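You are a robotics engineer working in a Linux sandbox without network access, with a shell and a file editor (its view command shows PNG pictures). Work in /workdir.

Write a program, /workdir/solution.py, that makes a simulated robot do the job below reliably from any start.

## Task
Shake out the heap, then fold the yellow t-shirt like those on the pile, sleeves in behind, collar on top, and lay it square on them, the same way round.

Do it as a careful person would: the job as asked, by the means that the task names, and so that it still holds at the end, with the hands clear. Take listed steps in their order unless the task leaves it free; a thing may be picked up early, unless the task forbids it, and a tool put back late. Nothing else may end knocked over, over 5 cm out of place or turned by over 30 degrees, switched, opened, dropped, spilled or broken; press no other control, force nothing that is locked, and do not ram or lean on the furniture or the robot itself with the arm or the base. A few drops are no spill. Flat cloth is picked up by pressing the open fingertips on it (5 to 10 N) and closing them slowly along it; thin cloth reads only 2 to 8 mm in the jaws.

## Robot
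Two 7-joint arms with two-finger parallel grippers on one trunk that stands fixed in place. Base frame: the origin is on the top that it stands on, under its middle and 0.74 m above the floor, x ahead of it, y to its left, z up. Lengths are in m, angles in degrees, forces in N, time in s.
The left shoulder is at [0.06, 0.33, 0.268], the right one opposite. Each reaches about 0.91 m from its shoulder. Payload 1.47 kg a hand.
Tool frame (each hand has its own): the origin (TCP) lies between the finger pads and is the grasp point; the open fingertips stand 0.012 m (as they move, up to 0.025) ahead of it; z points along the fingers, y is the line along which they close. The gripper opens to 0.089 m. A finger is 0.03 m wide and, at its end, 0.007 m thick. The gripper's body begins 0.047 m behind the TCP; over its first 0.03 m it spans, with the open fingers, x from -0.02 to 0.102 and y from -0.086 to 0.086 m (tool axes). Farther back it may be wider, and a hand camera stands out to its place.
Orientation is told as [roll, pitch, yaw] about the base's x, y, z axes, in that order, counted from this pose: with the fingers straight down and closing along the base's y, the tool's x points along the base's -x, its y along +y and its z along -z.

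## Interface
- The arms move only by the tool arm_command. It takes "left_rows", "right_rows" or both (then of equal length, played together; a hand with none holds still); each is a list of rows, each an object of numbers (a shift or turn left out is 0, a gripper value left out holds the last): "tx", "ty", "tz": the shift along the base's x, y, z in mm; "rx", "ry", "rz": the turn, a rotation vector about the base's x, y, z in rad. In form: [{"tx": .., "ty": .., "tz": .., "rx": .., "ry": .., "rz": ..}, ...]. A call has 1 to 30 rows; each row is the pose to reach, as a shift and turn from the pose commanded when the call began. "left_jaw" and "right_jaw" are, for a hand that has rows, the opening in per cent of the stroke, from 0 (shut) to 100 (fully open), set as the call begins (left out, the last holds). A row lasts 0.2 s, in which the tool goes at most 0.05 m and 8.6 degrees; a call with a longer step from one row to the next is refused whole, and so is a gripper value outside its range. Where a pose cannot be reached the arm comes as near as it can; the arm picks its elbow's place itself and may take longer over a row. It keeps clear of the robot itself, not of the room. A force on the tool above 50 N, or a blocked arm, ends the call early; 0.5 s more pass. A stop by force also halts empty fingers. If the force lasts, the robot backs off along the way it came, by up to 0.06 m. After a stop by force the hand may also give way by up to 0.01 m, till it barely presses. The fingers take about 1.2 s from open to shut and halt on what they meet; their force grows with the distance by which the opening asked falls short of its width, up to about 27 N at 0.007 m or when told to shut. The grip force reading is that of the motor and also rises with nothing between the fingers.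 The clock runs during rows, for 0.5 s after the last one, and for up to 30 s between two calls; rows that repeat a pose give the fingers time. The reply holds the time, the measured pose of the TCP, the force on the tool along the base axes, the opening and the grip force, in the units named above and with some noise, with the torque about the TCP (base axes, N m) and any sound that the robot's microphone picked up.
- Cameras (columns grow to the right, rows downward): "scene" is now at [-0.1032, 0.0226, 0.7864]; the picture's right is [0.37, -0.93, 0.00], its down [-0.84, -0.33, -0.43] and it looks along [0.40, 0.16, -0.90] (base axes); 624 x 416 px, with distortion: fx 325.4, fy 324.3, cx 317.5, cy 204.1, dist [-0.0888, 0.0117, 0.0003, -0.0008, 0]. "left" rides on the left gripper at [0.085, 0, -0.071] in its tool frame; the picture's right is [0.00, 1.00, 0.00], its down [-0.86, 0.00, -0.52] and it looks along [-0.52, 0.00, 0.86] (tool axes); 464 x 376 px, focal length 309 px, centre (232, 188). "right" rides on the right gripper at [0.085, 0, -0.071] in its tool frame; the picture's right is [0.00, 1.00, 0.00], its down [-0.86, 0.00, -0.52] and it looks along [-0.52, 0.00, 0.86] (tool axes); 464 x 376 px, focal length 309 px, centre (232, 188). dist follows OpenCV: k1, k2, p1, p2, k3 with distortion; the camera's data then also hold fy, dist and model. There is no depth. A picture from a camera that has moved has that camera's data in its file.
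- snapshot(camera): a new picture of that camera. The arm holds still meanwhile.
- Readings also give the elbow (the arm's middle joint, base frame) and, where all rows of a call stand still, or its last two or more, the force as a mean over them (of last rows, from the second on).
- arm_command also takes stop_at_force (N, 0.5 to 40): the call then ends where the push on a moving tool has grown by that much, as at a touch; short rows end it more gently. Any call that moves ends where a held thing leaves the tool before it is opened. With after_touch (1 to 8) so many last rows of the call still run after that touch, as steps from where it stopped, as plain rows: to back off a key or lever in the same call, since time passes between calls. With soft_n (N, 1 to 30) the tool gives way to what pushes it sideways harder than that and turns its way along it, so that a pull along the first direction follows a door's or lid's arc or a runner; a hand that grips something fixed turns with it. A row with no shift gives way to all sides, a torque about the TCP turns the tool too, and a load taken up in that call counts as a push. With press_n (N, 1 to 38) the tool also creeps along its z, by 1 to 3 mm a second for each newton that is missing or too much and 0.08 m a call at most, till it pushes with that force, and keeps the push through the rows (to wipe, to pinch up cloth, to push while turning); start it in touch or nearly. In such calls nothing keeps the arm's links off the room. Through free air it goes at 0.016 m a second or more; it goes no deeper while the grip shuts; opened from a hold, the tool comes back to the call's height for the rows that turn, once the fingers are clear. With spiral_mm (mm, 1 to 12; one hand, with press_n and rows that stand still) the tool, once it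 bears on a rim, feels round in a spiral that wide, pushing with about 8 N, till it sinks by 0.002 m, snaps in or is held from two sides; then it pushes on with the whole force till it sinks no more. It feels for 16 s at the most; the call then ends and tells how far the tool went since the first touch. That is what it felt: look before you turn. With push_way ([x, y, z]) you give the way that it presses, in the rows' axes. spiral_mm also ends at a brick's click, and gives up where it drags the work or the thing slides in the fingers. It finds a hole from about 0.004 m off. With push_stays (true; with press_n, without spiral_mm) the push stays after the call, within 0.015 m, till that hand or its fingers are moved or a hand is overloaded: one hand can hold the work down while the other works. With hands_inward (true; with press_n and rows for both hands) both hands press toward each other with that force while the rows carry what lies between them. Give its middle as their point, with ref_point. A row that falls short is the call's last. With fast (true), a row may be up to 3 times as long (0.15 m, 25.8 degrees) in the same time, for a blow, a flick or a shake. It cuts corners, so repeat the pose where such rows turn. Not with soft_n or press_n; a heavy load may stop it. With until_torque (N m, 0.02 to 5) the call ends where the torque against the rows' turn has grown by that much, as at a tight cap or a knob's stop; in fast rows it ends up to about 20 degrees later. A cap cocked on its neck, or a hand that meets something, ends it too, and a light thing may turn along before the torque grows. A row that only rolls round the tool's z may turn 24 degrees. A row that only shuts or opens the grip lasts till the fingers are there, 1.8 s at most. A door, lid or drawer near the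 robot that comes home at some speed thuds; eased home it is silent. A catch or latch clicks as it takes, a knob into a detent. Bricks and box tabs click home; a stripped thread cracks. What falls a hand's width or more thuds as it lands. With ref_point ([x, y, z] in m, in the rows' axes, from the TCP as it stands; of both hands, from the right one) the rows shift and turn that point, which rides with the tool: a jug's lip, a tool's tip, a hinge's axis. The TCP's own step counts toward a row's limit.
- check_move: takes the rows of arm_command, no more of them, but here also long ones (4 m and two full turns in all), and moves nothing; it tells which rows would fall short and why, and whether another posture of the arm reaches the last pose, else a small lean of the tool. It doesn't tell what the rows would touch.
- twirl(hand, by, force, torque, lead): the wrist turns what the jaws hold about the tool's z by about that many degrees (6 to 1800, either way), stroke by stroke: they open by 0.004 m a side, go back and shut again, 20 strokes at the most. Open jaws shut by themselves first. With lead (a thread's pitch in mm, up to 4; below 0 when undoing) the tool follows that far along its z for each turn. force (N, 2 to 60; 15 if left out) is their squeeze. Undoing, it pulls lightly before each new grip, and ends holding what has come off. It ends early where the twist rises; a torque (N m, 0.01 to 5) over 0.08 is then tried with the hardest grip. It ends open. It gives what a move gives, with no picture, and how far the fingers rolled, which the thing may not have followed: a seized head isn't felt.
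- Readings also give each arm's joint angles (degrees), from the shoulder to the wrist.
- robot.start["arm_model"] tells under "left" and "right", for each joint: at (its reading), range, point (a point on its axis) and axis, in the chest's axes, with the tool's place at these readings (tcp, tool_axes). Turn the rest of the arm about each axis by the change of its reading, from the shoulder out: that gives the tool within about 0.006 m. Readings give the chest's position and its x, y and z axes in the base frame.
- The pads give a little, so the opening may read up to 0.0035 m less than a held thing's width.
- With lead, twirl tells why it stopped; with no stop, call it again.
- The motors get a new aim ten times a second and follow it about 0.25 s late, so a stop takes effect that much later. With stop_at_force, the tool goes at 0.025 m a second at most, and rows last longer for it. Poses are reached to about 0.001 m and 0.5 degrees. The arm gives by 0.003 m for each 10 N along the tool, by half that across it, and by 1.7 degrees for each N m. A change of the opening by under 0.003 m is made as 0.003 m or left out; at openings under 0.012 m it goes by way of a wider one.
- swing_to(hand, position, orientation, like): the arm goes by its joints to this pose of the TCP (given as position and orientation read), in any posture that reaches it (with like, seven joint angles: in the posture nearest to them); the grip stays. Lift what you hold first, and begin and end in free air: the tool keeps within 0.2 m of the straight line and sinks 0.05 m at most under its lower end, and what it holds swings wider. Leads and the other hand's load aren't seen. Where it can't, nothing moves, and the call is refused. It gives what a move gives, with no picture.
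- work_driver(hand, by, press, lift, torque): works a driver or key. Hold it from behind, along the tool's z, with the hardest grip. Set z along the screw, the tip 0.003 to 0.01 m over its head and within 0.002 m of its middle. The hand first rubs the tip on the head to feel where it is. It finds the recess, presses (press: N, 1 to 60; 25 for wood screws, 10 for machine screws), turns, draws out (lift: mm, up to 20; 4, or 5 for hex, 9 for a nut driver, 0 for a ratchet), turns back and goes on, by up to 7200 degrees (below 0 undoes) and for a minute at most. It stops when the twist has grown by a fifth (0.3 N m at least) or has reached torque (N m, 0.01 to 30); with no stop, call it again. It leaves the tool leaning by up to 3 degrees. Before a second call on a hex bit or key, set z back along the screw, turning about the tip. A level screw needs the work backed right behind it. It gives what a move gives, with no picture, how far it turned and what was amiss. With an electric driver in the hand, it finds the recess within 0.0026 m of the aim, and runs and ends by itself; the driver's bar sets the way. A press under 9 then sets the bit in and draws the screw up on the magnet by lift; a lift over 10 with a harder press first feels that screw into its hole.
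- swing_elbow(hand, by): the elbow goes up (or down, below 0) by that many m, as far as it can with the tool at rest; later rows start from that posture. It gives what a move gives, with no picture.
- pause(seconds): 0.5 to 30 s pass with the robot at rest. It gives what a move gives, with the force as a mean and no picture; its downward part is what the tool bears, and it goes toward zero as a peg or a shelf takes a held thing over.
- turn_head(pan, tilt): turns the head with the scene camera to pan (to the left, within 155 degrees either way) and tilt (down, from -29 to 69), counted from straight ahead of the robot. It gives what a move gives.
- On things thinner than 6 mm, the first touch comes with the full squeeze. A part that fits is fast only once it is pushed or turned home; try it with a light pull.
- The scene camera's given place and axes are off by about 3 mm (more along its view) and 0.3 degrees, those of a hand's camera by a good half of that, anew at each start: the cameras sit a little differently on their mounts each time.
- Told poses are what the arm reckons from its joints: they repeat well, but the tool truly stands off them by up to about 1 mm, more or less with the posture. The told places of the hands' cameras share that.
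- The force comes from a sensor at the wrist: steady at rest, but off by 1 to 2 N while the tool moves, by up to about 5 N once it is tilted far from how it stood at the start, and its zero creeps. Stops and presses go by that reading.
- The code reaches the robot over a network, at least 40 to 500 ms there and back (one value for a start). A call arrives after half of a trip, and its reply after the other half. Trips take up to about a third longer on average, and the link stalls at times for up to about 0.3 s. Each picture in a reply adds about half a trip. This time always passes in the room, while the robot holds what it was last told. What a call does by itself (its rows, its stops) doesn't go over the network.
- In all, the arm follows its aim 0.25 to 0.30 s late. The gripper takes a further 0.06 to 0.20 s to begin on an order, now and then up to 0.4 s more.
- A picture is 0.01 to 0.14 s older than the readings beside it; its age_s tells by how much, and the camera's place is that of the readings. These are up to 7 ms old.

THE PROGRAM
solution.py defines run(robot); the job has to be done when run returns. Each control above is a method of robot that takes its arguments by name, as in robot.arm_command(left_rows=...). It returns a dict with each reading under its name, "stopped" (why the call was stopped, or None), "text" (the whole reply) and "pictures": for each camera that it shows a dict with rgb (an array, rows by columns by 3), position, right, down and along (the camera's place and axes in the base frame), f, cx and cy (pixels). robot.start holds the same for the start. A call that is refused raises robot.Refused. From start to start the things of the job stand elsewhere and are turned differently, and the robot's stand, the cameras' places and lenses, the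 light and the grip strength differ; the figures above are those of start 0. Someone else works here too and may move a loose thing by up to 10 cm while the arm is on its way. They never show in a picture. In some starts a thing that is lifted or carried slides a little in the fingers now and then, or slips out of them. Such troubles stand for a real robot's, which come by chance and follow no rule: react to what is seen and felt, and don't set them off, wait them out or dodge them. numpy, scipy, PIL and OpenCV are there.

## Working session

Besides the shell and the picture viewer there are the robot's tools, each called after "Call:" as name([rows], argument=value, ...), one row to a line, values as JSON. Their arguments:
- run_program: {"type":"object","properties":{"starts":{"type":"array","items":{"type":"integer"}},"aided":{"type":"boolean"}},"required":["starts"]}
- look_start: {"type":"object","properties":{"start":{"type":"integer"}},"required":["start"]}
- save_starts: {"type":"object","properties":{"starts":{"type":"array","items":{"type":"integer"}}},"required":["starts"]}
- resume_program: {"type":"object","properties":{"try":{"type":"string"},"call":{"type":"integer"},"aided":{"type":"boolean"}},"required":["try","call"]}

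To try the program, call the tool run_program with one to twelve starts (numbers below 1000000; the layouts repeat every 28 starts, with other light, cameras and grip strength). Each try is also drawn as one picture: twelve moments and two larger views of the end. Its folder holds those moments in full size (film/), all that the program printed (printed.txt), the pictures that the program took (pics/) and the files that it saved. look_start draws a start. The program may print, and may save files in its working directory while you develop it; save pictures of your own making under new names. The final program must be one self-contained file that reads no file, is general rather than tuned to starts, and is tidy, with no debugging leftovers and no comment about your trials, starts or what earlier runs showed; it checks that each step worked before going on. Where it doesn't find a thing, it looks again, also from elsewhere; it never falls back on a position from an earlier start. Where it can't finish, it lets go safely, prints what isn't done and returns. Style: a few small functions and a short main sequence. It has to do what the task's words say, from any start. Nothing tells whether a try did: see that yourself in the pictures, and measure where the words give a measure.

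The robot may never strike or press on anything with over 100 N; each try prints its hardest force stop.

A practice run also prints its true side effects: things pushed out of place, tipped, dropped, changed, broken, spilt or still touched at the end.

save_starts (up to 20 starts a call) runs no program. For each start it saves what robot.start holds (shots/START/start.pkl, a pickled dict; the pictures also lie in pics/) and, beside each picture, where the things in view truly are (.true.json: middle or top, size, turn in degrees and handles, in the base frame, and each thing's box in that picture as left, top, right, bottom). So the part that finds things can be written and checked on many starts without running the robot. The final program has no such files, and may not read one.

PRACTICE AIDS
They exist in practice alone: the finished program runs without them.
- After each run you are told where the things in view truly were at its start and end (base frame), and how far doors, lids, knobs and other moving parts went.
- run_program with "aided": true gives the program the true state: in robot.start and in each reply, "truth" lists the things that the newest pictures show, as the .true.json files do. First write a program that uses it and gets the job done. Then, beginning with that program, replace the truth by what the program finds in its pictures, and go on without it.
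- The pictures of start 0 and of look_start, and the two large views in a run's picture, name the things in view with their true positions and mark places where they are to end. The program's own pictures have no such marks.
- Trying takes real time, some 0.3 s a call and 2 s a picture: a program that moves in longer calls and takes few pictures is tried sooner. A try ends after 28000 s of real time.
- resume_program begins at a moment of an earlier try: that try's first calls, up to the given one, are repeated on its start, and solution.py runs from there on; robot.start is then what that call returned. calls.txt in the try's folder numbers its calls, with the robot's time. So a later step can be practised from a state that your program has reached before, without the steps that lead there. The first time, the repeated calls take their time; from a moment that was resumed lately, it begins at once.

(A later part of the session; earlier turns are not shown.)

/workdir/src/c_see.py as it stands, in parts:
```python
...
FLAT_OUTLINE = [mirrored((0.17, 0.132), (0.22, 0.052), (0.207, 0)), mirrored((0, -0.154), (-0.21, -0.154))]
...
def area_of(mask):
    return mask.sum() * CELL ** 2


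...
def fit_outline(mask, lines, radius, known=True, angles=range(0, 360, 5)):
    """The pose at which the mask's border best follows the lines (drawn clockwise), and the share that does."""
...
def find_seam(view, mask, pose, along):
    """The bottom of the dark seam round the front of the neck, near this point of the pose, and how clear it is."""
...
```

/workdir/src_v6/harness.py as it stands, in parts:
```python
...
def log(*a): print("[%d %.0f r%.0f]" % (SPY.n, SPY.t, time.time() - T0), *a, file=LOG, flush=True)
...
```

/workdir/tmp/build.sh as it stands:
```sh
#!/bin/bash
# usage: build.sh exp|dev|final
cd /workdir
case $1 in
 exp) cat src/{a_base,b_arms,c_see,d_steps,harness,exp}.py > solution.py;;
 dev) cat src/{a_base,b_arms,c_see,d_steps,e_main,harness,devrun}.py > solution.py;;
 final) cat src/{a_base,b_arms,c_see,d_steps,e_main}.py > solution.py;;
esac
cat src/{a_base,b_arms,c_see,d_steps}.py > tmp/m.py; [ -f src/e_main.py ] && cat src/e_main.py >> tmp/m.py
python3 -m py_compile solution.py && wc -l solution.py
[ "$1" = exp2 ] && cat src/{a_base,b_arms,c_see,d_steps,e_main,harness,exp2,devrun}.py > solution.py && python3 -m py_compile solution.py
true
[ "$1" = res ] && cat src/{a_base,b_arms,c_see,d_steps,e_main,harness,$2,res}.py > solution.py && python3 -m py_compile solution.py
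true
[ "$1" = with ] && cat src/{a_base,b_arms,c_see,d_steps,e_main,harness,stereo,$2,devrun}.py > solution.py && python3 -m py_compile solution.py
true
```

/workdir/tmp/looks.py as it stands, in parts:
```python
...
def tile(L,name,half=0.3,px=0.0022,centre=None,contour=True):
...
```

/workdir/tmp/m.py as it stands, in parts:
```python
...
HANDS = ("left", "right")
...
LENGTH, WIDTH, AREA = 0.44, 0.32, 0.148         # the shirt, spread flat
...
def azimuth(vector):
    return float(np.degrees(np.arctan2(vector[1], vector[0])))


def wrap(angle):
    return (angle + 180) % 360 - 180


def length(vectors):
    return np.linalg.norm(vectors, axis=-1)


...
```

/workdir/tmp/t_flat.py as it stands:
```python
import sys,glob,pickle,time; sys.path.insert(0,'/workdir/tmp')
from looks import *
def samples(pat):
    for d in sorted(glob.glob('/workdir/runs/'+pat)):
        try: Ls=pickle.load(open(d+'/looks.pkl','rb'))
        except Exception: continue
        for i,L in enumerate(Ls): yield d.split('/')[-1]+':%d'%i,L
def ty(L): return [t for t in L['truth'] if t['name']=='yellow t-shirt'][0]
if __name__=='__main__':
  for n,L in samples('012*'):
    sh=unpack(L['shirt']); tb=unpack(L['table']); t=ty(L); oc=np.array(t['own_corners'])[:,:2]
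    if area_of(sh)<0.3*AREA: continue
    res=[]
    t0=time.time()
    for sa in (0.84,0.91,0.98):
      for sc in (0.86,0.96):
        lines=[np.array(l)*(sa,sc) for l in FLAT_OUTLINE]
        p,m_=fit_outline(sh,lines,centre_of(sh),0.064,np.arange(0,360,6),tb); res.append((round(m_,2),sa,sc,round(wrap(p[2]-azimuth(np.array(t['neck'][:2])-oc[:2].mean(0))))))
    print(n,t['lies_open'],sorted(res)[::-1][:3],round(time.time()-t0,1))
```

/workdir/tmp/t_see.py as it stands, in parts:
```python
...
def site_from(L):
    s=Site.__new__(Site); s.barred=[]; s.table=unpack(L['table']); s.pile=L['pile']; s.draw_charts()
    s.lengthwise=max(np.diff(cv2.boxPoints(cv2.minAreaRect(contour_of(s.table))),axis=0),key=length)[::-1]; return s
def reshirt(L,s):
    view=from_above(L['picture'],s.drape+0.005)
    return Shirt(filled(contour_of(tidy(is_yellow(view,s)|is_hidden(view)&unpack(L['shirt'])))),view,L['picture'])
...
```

```bash
cd /workdir; python3 tmp/seq.py '036_start*' '039_start*' | cut -c1-900; cat > tmp/t_after_hem.py <<'E'
import sys,re; sys.path.insert(0,'/workdir/tmp')
from t_see import *
ims=[]
for pat in sys.argv[1:]:
  for d in sorted(glob.glob('/workdir/runs/'+pat)):
    Ls=pickle.load(open(d+'/looks.pkl','rb')); txt=open(d+'/log.txt').read().split(' LOOK ')[1:]
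    for i in range(1,len(Ls)):
        P,L,T=Ls[i-1],Ls[i],txt[i-1]
        if not re.search(r'choose_corners.*True',T) or 'SETBACK' in T or not P['truth']: continue
        if re.search(r'find_flat -> \[\[',txt[i]) and 'choose_corners' not in txt[i]: continue
        t=ty(P); C=np.array([*t['own_corners'],t['neck']])[:,:2]; nm=[]
        for h in HANDS:
            dd=length(C-P['pinches'][h][:2]); nm.append(['H0','H1','S0','S1','N'][dd.argmin()] if dd.min()<0.055 else '?')
        s=site_from(L); sh=reshirt(L,s); t=ty(L); C=np.array(t['own_corners'])[:,:2]; nk=np.array(t['neck'][:2])
        u=C[0]-C[1]; v=nk-C[:2].mean(0); up=u[0]*v[1]-u[1]*v[0]
        fits=[]
        for scale in (0.85,0.92,0.99):
            pose, match = fit_outline(sh.mask, [line * (scale, 1) for line in FLAT_OUTLINE], 0.064, s.table)
            seam, cl = find_seam(sh.view, sh.mask, pose, 0.22 * scale - 0.065)
            fits.append((round(match,2),round(cl,2),round(wrap(pose[2]-azimuth(v)))))
        print(d[-12:],i,'+'.join(nm),'a%.2f'%(area_of(sh.mask)/AREA),'chir %.2f'%up,fits,flush=True)
        ims.append(tile(L,d[-3:]+':%d '%i+'+'.join(nm)))
ims+=[ims[0]*0]*(-len(ims)%7)
cv2.imwrite('/workdir/tmp/a.png',np.vstack([np.hstack(ims[i:i+7]) for i in range(0,len(ims),7)]))
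E
bash tmp/build.sh final; python3 tmp/t_after_hem.py '036_start*' '039_start*'
```

```text
392 0:a20 S0+S1 0.44 | 1:a59 H1+H0(hem) 0.27 | 2:a70 H1+N 0.36 | 3:a64 H1+H0(hem) !the hands cannot g | 4:a64 H1+H0(hem) !a move of the arms | 5:a60 | 6:a34 H1+N 0.43 | 7:a53 H0+S1(hem) 0.35 | 8:a82 MID | 9:a47 CREASE !the hands cannot g | 10:a47 CREASE !the hands cannot g | 11:a47 | 12:a28 ?+S0 0.39 | 13:a46 S1+H1(hem) 0.50 | 14:a63 S1+N !the hands cannot g | 15:a63 S1+N !the hands cannot g | 16:a63 | 17:a39 S1+H1 0.47 | 18:a70 !the shirt could no
395 0:a21 S0+S1 0.43 | 1:a63 H1+H0(hem) 0.30 | 2:a80 MID | 3:a52 CREASE | 4:a29 | 5:a37 N+H0 0.46 | 6:a62 H1+H0(hem) 0.28 | 7:a71 MID | 8:a47 CREASE !the hands cannot g | 9:a47 CREASE | 10:a33
398 0:a21 S0+S1 0.43 | 1:a65 H1+H0(hem) 0.29 | 2:a83 MID | 3:a53 CREASE | 4:a28 | 5:a38 ?+H0 0.45 | 6:a36 ?+H0 0.45 | 7:a36 ?+H0 0.45 | 8:a44 ?+H0 0.28 | 9:a65 ?+S0(hem) 0.37 | 10:a81 MID | 11:a55 ?+? 0.34 | 12:a63 ?+H1(hem) 0.31 | 13:a64 N+H1 0.42 | 14:a51 S1+H0 0.31 | 15:a83 MID | 16:a57 CREASE | 17:a32
400 0:a21 S0+S1 0.44 | 1:a70 H1+H0(hem) 0.29 | 2:a99 MID | 3:a56 CREASE | 4:a31 | 5:a36 ?+H1 0.36 | 6:a57 H0+H1(hem) 0.30 | 7:a96 H0+H1(hem)(down) 0.28 | 8:a88 MID | 9:a54 CREASE !the hands cannot g | 10:a54 CREASE !the hands cannot g | 11:a54 | 12:a29 ?+H0 0.36 | 13:a52 N+?(hem) !a move of the arms | 14:a51 S0+H0 0.47 | 15:a53 N+S1 0.33 | 16:a78 H1+H0(hem)(down) 0.30 | 17:a86 S0+H1(hem)(down) 0.33 | 18:a86 !the shirt could no
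401 0:a21 S0+S1 0.44 | 1:a64 H1+H0(hem) 0.28 | 2:a84 MID | 3:a51 CREASE | 4:a29 | 5:a38 N+H0 0.45 | 6:a69 H1+H0(hem) 0.29 | 7:a86 MID | 8:a52 CREASE | 9:a30
402 0:a21 S0+S1 0.43 | 1:a60 H1+H0(hem) 0.29 | 2:a82 MID | 3:a53 CREASE | 4:a28 | 5:a35 N+H0 0.45 | 6:a62 S0+H1 0.34 | 7:a78 H1+H0(hem) 0.26 | 8:a79 MID | 9:a60 S0+H0 0.49 | 10:a57 S1+H0 0.32 | 11:a69 N+S0 !a move of the arms | 12:a69 N+S0 !the hands cannot g | 13:a69 | 14:a35 S1+H1 0.47 | 15:a57 S0+H1 0.32 | 16:a81 H1+H0(hem)(down) 0.28 | 17:a74 N+S1 0.26 | 18:a66 !the shirt could no
405 0:a20 S0+S1 0.43 | 1:a60 H1+H0(hem) 0.29 | 2:a79 MID | 3:a54 CREASE | 4:a30 | 5:a32 N+H0 0.45 | 6:a56 H1+H0(hem) 0.27 | 7:a65 H1+N 0.40 | 8:a59 H0+S1(hem) 0.34 | 9:a83 MID | 10:a48 CREASE | 11:a30
406 0:a21 S0+S1 0.43 | 1:a66 H1+H0(hem) 0.30 | 2:a80 MID | 3:a51 CREASE | 4:a29 | 5:a36 N+H0 0.38 | 6:a63 MID | 7:a49 ?+S0 0.37 | 8:a43 H1+S0 0.33 | 9:a71 H1+H0(hem) 0.26 | 10:a92 MID | 11:a53 CREASE | 12:a30
408 0:a21 S0+S1 0.43 | 1:a65 H1+H0(hem) 0.30 | 2:a82 MID | 3:a53 | 4:a53 CREASE | 5:a29 | 6:a32 ?+H1 0.43 | 7:a47 ?+? 0.43 | 8:a42 ?+? 0.44 | 9:a48 ?+H0 0.28 | 10:a57 ?+?(hem) 0.34 | 11:a44 ?+N 0.46 | 12:a38 ?+? 0.46 | 13:a42 ?+? 0.27 | 14:a53 ?+N(hem) 0.37 | 15:a53 ?+S1 0.35 | 16:a59 ?+S0(hem) 0.40 | 17:a58 S1+N 0.21 | 18:a78 !the shirt could no
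410 0:a20 S0+S1 0.43 | 1:a64 H1+H0(hem) 0.29 | 2:a80 MID | 3:a51 CREASE | 4:a28 | 5:a35 N+H0 0.40 | 6:a62 S0+H1 0.34 | 7:a85 H1+H0(hem) 0.25 | 8:a63 H1+N(hem) 0.34 | 9:a47 H0+S1(hem) 0.31 | 10:a52 S0+S1 0.32 | 11:a77 MID | 12:a51 CREASE | 13:a33 | 14:a33 | 15:a33
411 0:a21 S0+S1 0.43 | 1:a59 H1+H0(hem) 0.29 | 2:a85 MID | 3:a53 CREASE | 4:a30 | 5:a31 N+H0 0.43 | 6:a60 S0+H1(hem) 0.34 | 7:a84 MID | 8:a57 S0+? 0.40 !the cloth slipped  | 9:a37 S0+S1 0.42 | 10:a66 H1+H0(hem) 0.28 | 11:a84 MID | 12:a52 CREASE | 13:a31
418 0:a21 S0+S1 0.44 | 1:a59 H1+H0(hem) 0.30 | 2:a85 MID | 3:a34 H1+? 0.29 | 4:a54 ?+H1 0.34 | 5:a43 ?+N 0.26 | 6:a46 ?+?(hem) !the fingers did no | 7:a46 H1+? 0.36 | 8:a74 H1+H0(hem) 0.31 | 9:a81 MID | 10:a34 H1+? 0.29 | 11:a54 ?+H1 0.40 | 12:a63 S1+H0(hem) 0.36 | 13:a71 N+S0 0.30 | 14:a79 S0+H1(hem) 0.34 | 15:a82 MID | 16:a57 S0+? 0.39 | 17:a52 S0+H1 0.33 | 18:a76 !the shirt could no
448 0:a20 S0+S1 0.45 | 1:a56 H1+H0(hem) 0.28 | 2:a74 MID | 3:a53 CREASE | 4:a30 | 5:a38 ?+? 0.44 | 6:a47 S0+? 0.35 | 7:a50 S0+? 0.31 | 8:a70 H1+H0(hem) 0.28 | 9:a70 H1+N 0.38 | 10:a48 S1+N 0.23 | 11:a56 N+H1(hem) 0.40 | 12:a56 H0+H1(hem) 0.30 | 13:a65 H0+N !a move of the arms | 14:a36 !the shirt could no
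450 0:a21 S0+S1 0.44 | 1:a61 H1+H0(hem) 0.29 | 2:a79 MID | 3:a57 CREASE | 4:a31 | 5:a31 | 6:a31 | 7:a31 | 8:a42 ?+H0 0.41 | 9:a39 S0+H0 0.39 | 10:a44 ?+H0(hem) 0.23 | 11:a65 H0+S1(hem) 0.30 | 12:a77 MID | 13:a50 CREASE | 14:a30
452 0:a21 S0+S1 0.44 | 1:a59 H1+H0(hem) 0.29 | 2:a74 MID | 3:a54 CREASE | 4:a29 | 5:a34 N+H0 0.45 | 6:a48 H1+? 0.23 !a move of the arms | 7:a61 H0+N 0.49 | 8:a53 H1+S0 0.34 | 9:a85 S0+N 0.30 | 10:a80 MID | 11:a54 CREASE | 12:a30
455 0:a20 S0+S1 0.42 | 1:a54 H1+H0(hem) 0.29 | 2:a82 MID | 3:a51 CREASE | 4:a28 | 5:a36 ?+H0 0.40 | 6:a52 S0+H1 0.35 | 7:a71 S0+H1(hem) 0.35 | 8:a72 MID | 9:a54 ?+? 0.44 | 10:a48 S0+? 0.32 | 11:a62 ?+S0(hem) 0.30 | 12:a87 MID | 13:a57 CREASE !the hands cannot g | 14:a57 !the shirt could no
459 0:a21 S0+S1 0.43 | 1:a65 H1+H0(hem) !a move of the arms | 2:a65 S0+S1 0.48 | 3:a54 H1+H0(hem) 0.28 | 4:a72 H1+N !a move of the arms | 5:a33 H1+S1 0.42 | 6:a60 S0+N 0.20 | 7:a71 S0+? !the cloth slipped  | 8:a32 S0+S1 0.39 | 9:a63 H1+H0(hem) 0.30 | 10:a74 MID | 11:a53 CREASE | 12:a29 !the shirt lies on 
460 0:a21 S0+S1 0.44 | 1:a64 H1+H0(hem) 0.29 | 2:a72 MID | 3:a51 CREASE | 4:a28 | 5:a37 N+H0 0.44 | 6:a68 S0+H1 0.35 | 7:a81 S0+H1(hem) 0.36 | 8:a84 S1+H0(hem) 0.33 | 9:a73 H0+S0 0.39 | 10:a60 S1+N 0.30 | 11:a83 ?+H1 0.37 | 12:a71 S1+H0(hem) 0.35 | 13:a73 N+S0 0.31 | 14:a80 !the shirt could no
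467 0:a21 S0+S1 0.44 | 1:a57 H1+H0(hem) 0.29 | 2:a83 MID | 3:a51 CREASE | 4:a29 | 5:a30 N+H1 0.44 | 6:a57 H0+H1(hem) 0.27 | 7:a62 H1+N 0.39 | 8:a40
468 0:a21 S0+S1 0.43 | 1:a64 H1+H0(hem) 0.31 | 2:a93 MID | 3:a53 CREASE | 4:a28 | 5:a37 N+H0 0.44 | 6:a64 S0+H1 0.35 | 7:a95 MID | 8:a54 CREASE !the hands cannot g | 9:a54 CREASE !the hands cannot g | 10:a54 | 11:a32 ?+H0 0.32 | 12:a55 S1+H0(hem) 0.35 | 13:a93 H1+H0(hem)(down) 0.27 | 14:a84 !the shirt could no
469 0:a21 S0+S1 0.43 | 1:a63 H1+H0(hem) 0.30 | 2:a82 MID | 3:a55 CREASE | 4:a30 | 5:a37 N+H0 0.40 | 6:a56 S0+H1 0.34 | 7:a87 H1+H0(hem)(down) 0.25 | 8:a74 MID | 9:a50 CREASE | 10:a29
472 0:a20 S0+S1 0.43 | 1:a55 H1+H0(hem) 0.29 | 2:a74 MID | 3:a52 CREASE | 4:a29 | 5:a33 N+H1 0.43 | 6:a57 S0+H1 0.34 | 7:a85 S1+H0(hem) 0.34 | 8:a77 N+S0 0.31 | 9:a84 H0+H1(hem)(down) 0.27 | 10:a78 MID | 11:a48 CREASE | 12:a27
473 0:a21 S0+S1 0.43 | 1:a59 H1+H0(hem) 0.29 | 2:a78 MID | 3:a53 CREASE | 4:a29 | 5:a32 N+H0 0.43 | 6:a59 S0+H1 0.35 | 7:a78 H1+H0(hem) 0.27 | 8:a77 S0+S1(down) 0.38 | 9:a57 H1+H0(hem) 0.27 | 10:a61 ?+N(hem) 0.32 | 11:a62 H1+S0 0.31 | 12:a76 ?+S1 0.37 | 13:a61 S0+N 0.31 | 14:a62 !the shirt could no
474 0:a21 S0+S1 0.44 | 1:a58 H1+H0(hem) 0.30 | 2:a88 MID | 3:a53 CREASE | 4:a31 | 5:a35 ?+? 0.34 | 6:a48 N+S0 0.20 | 7:a61 S0+? 0.42 | 8:a62 ?+S1 0.28 | 9:a62 S1+S0(hem) 0.31 | 10:a74 ?+H1(hem)(down) !the cloth slipped  | 11:a30 N+H1 0.45 | 12:a50 H1+?(hem) 0.30 | 13:a57 ?+S0(hem) 0.31 | 14:a36 !the shirt could no
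1059 solution.py
036_start392 2 H1+H0 a0.70 chir -0.08 [(0.66, 0.55, 4), (0.51, 0.31, 84), (0.51, 0.3, 84)]
036_start392 14 S1+H1 a0.63 chir 0.01 [(0.49, 0.96, -21), (0.48, 0.97, -22), (0.47, 0.97, -20)]
036_start398 13 ?+H1 a0.64 chir 0.05 [(0.57, 0.67, -71), (0.41, 0.14, 17), (0.41, -0.0, 17)]
036_start400 7 H0+H1 a0.96 chir 0.13 [(0.57, 0.37, -4), (0.6, 0.45, 0), (0.77, 0.42, -1)]
036_start400 17 H1+H0 a0.86 chir 0.10 [(0.61, 0.43, -3), (0.77, 0.41, -2), (0.66, 0.47, -2)]
036_start400 18 S0+H1 a0.86 chir -0.07 [(0.52, 0.78, -3), (0.67, 0.77, -3), (0.64, 0.78, 4)]
036_start402 17 H1+H0 a0.74 chir -0.07 [(0.56, 0.48, -165), (0.55, 0.42, -161), (0.41, 0.53, -161)]
036_start405 7 H1+H0 a0.65 chir -0.09 [(0.61, 0.6, -4), (0.45, 0.68, -4), (0.43, -0.0, -93)]
036_start408 11 ?+? a0.44 chir 0.03 [(0.4, 0.32, 0), (0.34, 0.3, -12), (0.33, -0.0, -13)]
036_start408 15 ?+N a0.53 chir 0.00 [(0.42, 0.28, 47), (0.39, 0.21, 50), (0.39, 0.07, 50)]
036_start408 17 ?+S0 a0.58 chir 0.01 [(0.48, 0.45, 58), (0.46, 0.36, 53), (0.42, 0.07, 54)]
036_start410 8 H1+H0 a0.63 chir -0.06 [(0.47, 0.4, -81), (0.39, 0.41, -81), (0.38, 0.24, -79)]
036_start410 9 H1+N a0.47 chir 0.03 [(0.42, -0.0, -82), (0.3, 0.27, 154), (0.27, 0.33, 156)]
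036_start410 10 H0+S1 a0.52 chir -0.00 [(0.43, 0.71, -23), (0.37, 0.26, 44), (0.38, 0.12, 43)]
036_start418 13 S1+H0 a0.71 chir -0.06 [(0.55, 0.54, 18), (0.43, 0.84, -2), (0.41, 0.44, 140)]
039_start448 9 H1+H0 a0.70 chir -0.08 [(0.71, 0.61, 0), (0.55, 0.54, -1), (0.54, 0.5, 2)]
039_start448 12 N+H1 a0.56 chir -0.07 [(0.55, 0.59, 10), (0.47, 0.32, 5), (0.39, 0.31, 5)]
039_start448 13 H0+H1 a0.65 chir 0.07 [(0.59, 0.6, 5), (0.48, 0.27, 7), (0.49, 0.2, 7)]
039_start450 11 ?+H0 a0.65 chir -0.05 [(0.62, 0.42, 1), (0.46, 0.57, 173), (0.39, 0.47, -171)]
039_start459 4 H1+H0 a0.72 chir -0.09 [(0.59, 0.51, 74), (0.47, 0.35, -94), (0.46, 0.11, -13)]
039_start460 8 S0+H1 a0.84 chir -0.07 [(0.52, 0.6, 9), (0.59, 0.61, 10), (0.61, 0.65, 7)]
039_start460 9 S1+H0 a0.73 chir 0.07 [(0.46, 0.54, 3), (0.49, 0.5, -2), (0.38, 0.54, 3)]
039_start460 13 S1+H0 a0.73 chir 0.05 [(0.42, 0.46, -5), (0.42, 0.41, -8), (0.4, 0.49, -143)]
039_start467 7 H0+H1 a0.62 chir 0.06 [(0.6, 0.33, -6), (0.45, 0.3, -7), (0.44, 0.23, -6)]
039_start468 13 S1+H0 a0.93 chir 0.10 [(0.57, 0.4, -3), (0.56, 0.4, -3), (0.76, 0.43, -2)]
039_start468 14 H1+H0 a0.84 chir -0.10 [(0.59, 0.94, 3), (0.83, 0.94, 2), (0.68, 0.91, 2)]
039_start472 8 S1+H0 a0.77 chir 0.09 [(0.48, 0.4, -19), (0.47, 0.43, -6), (0.42, 0.56, -143)]
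039_start473 8 H1+H0 a0.77 chir -0.09 [(0.63, 0.44, -3), (0.79, 0.52, 4), (0.56, 0.48, 5)]
039_start473 10 H1+H0 a0.61 chir -0.07 [(0.5, 0.77, -3), (0.5, 0.62, -3), (0.49, -0.0, -5)]
039_start473 11 ?+N a0.62 chir -0.07 [(0.5, 0.51, 166), (0.49, -0.0, -111), (0.49, -0.0, -110)]
039_start474 10 S1+S0 a0.74 chir -0.07 [(0.72, 0.38, -1), (0.6, 0.39, -2), (0.59, 0.33, -2)]
039_start474 13 H1+? a0.57 chir -0.04 [(0.49, 0.2, 82), (0.5, -0.0, 82), (0.51, -0.0, 81)]
039_start474 14 ?+S0 a0.36 chir 0.04 [(0.31, -0.0, 99), (0.27, 0.17, 0), (0.27, -0.0, -2)]
```

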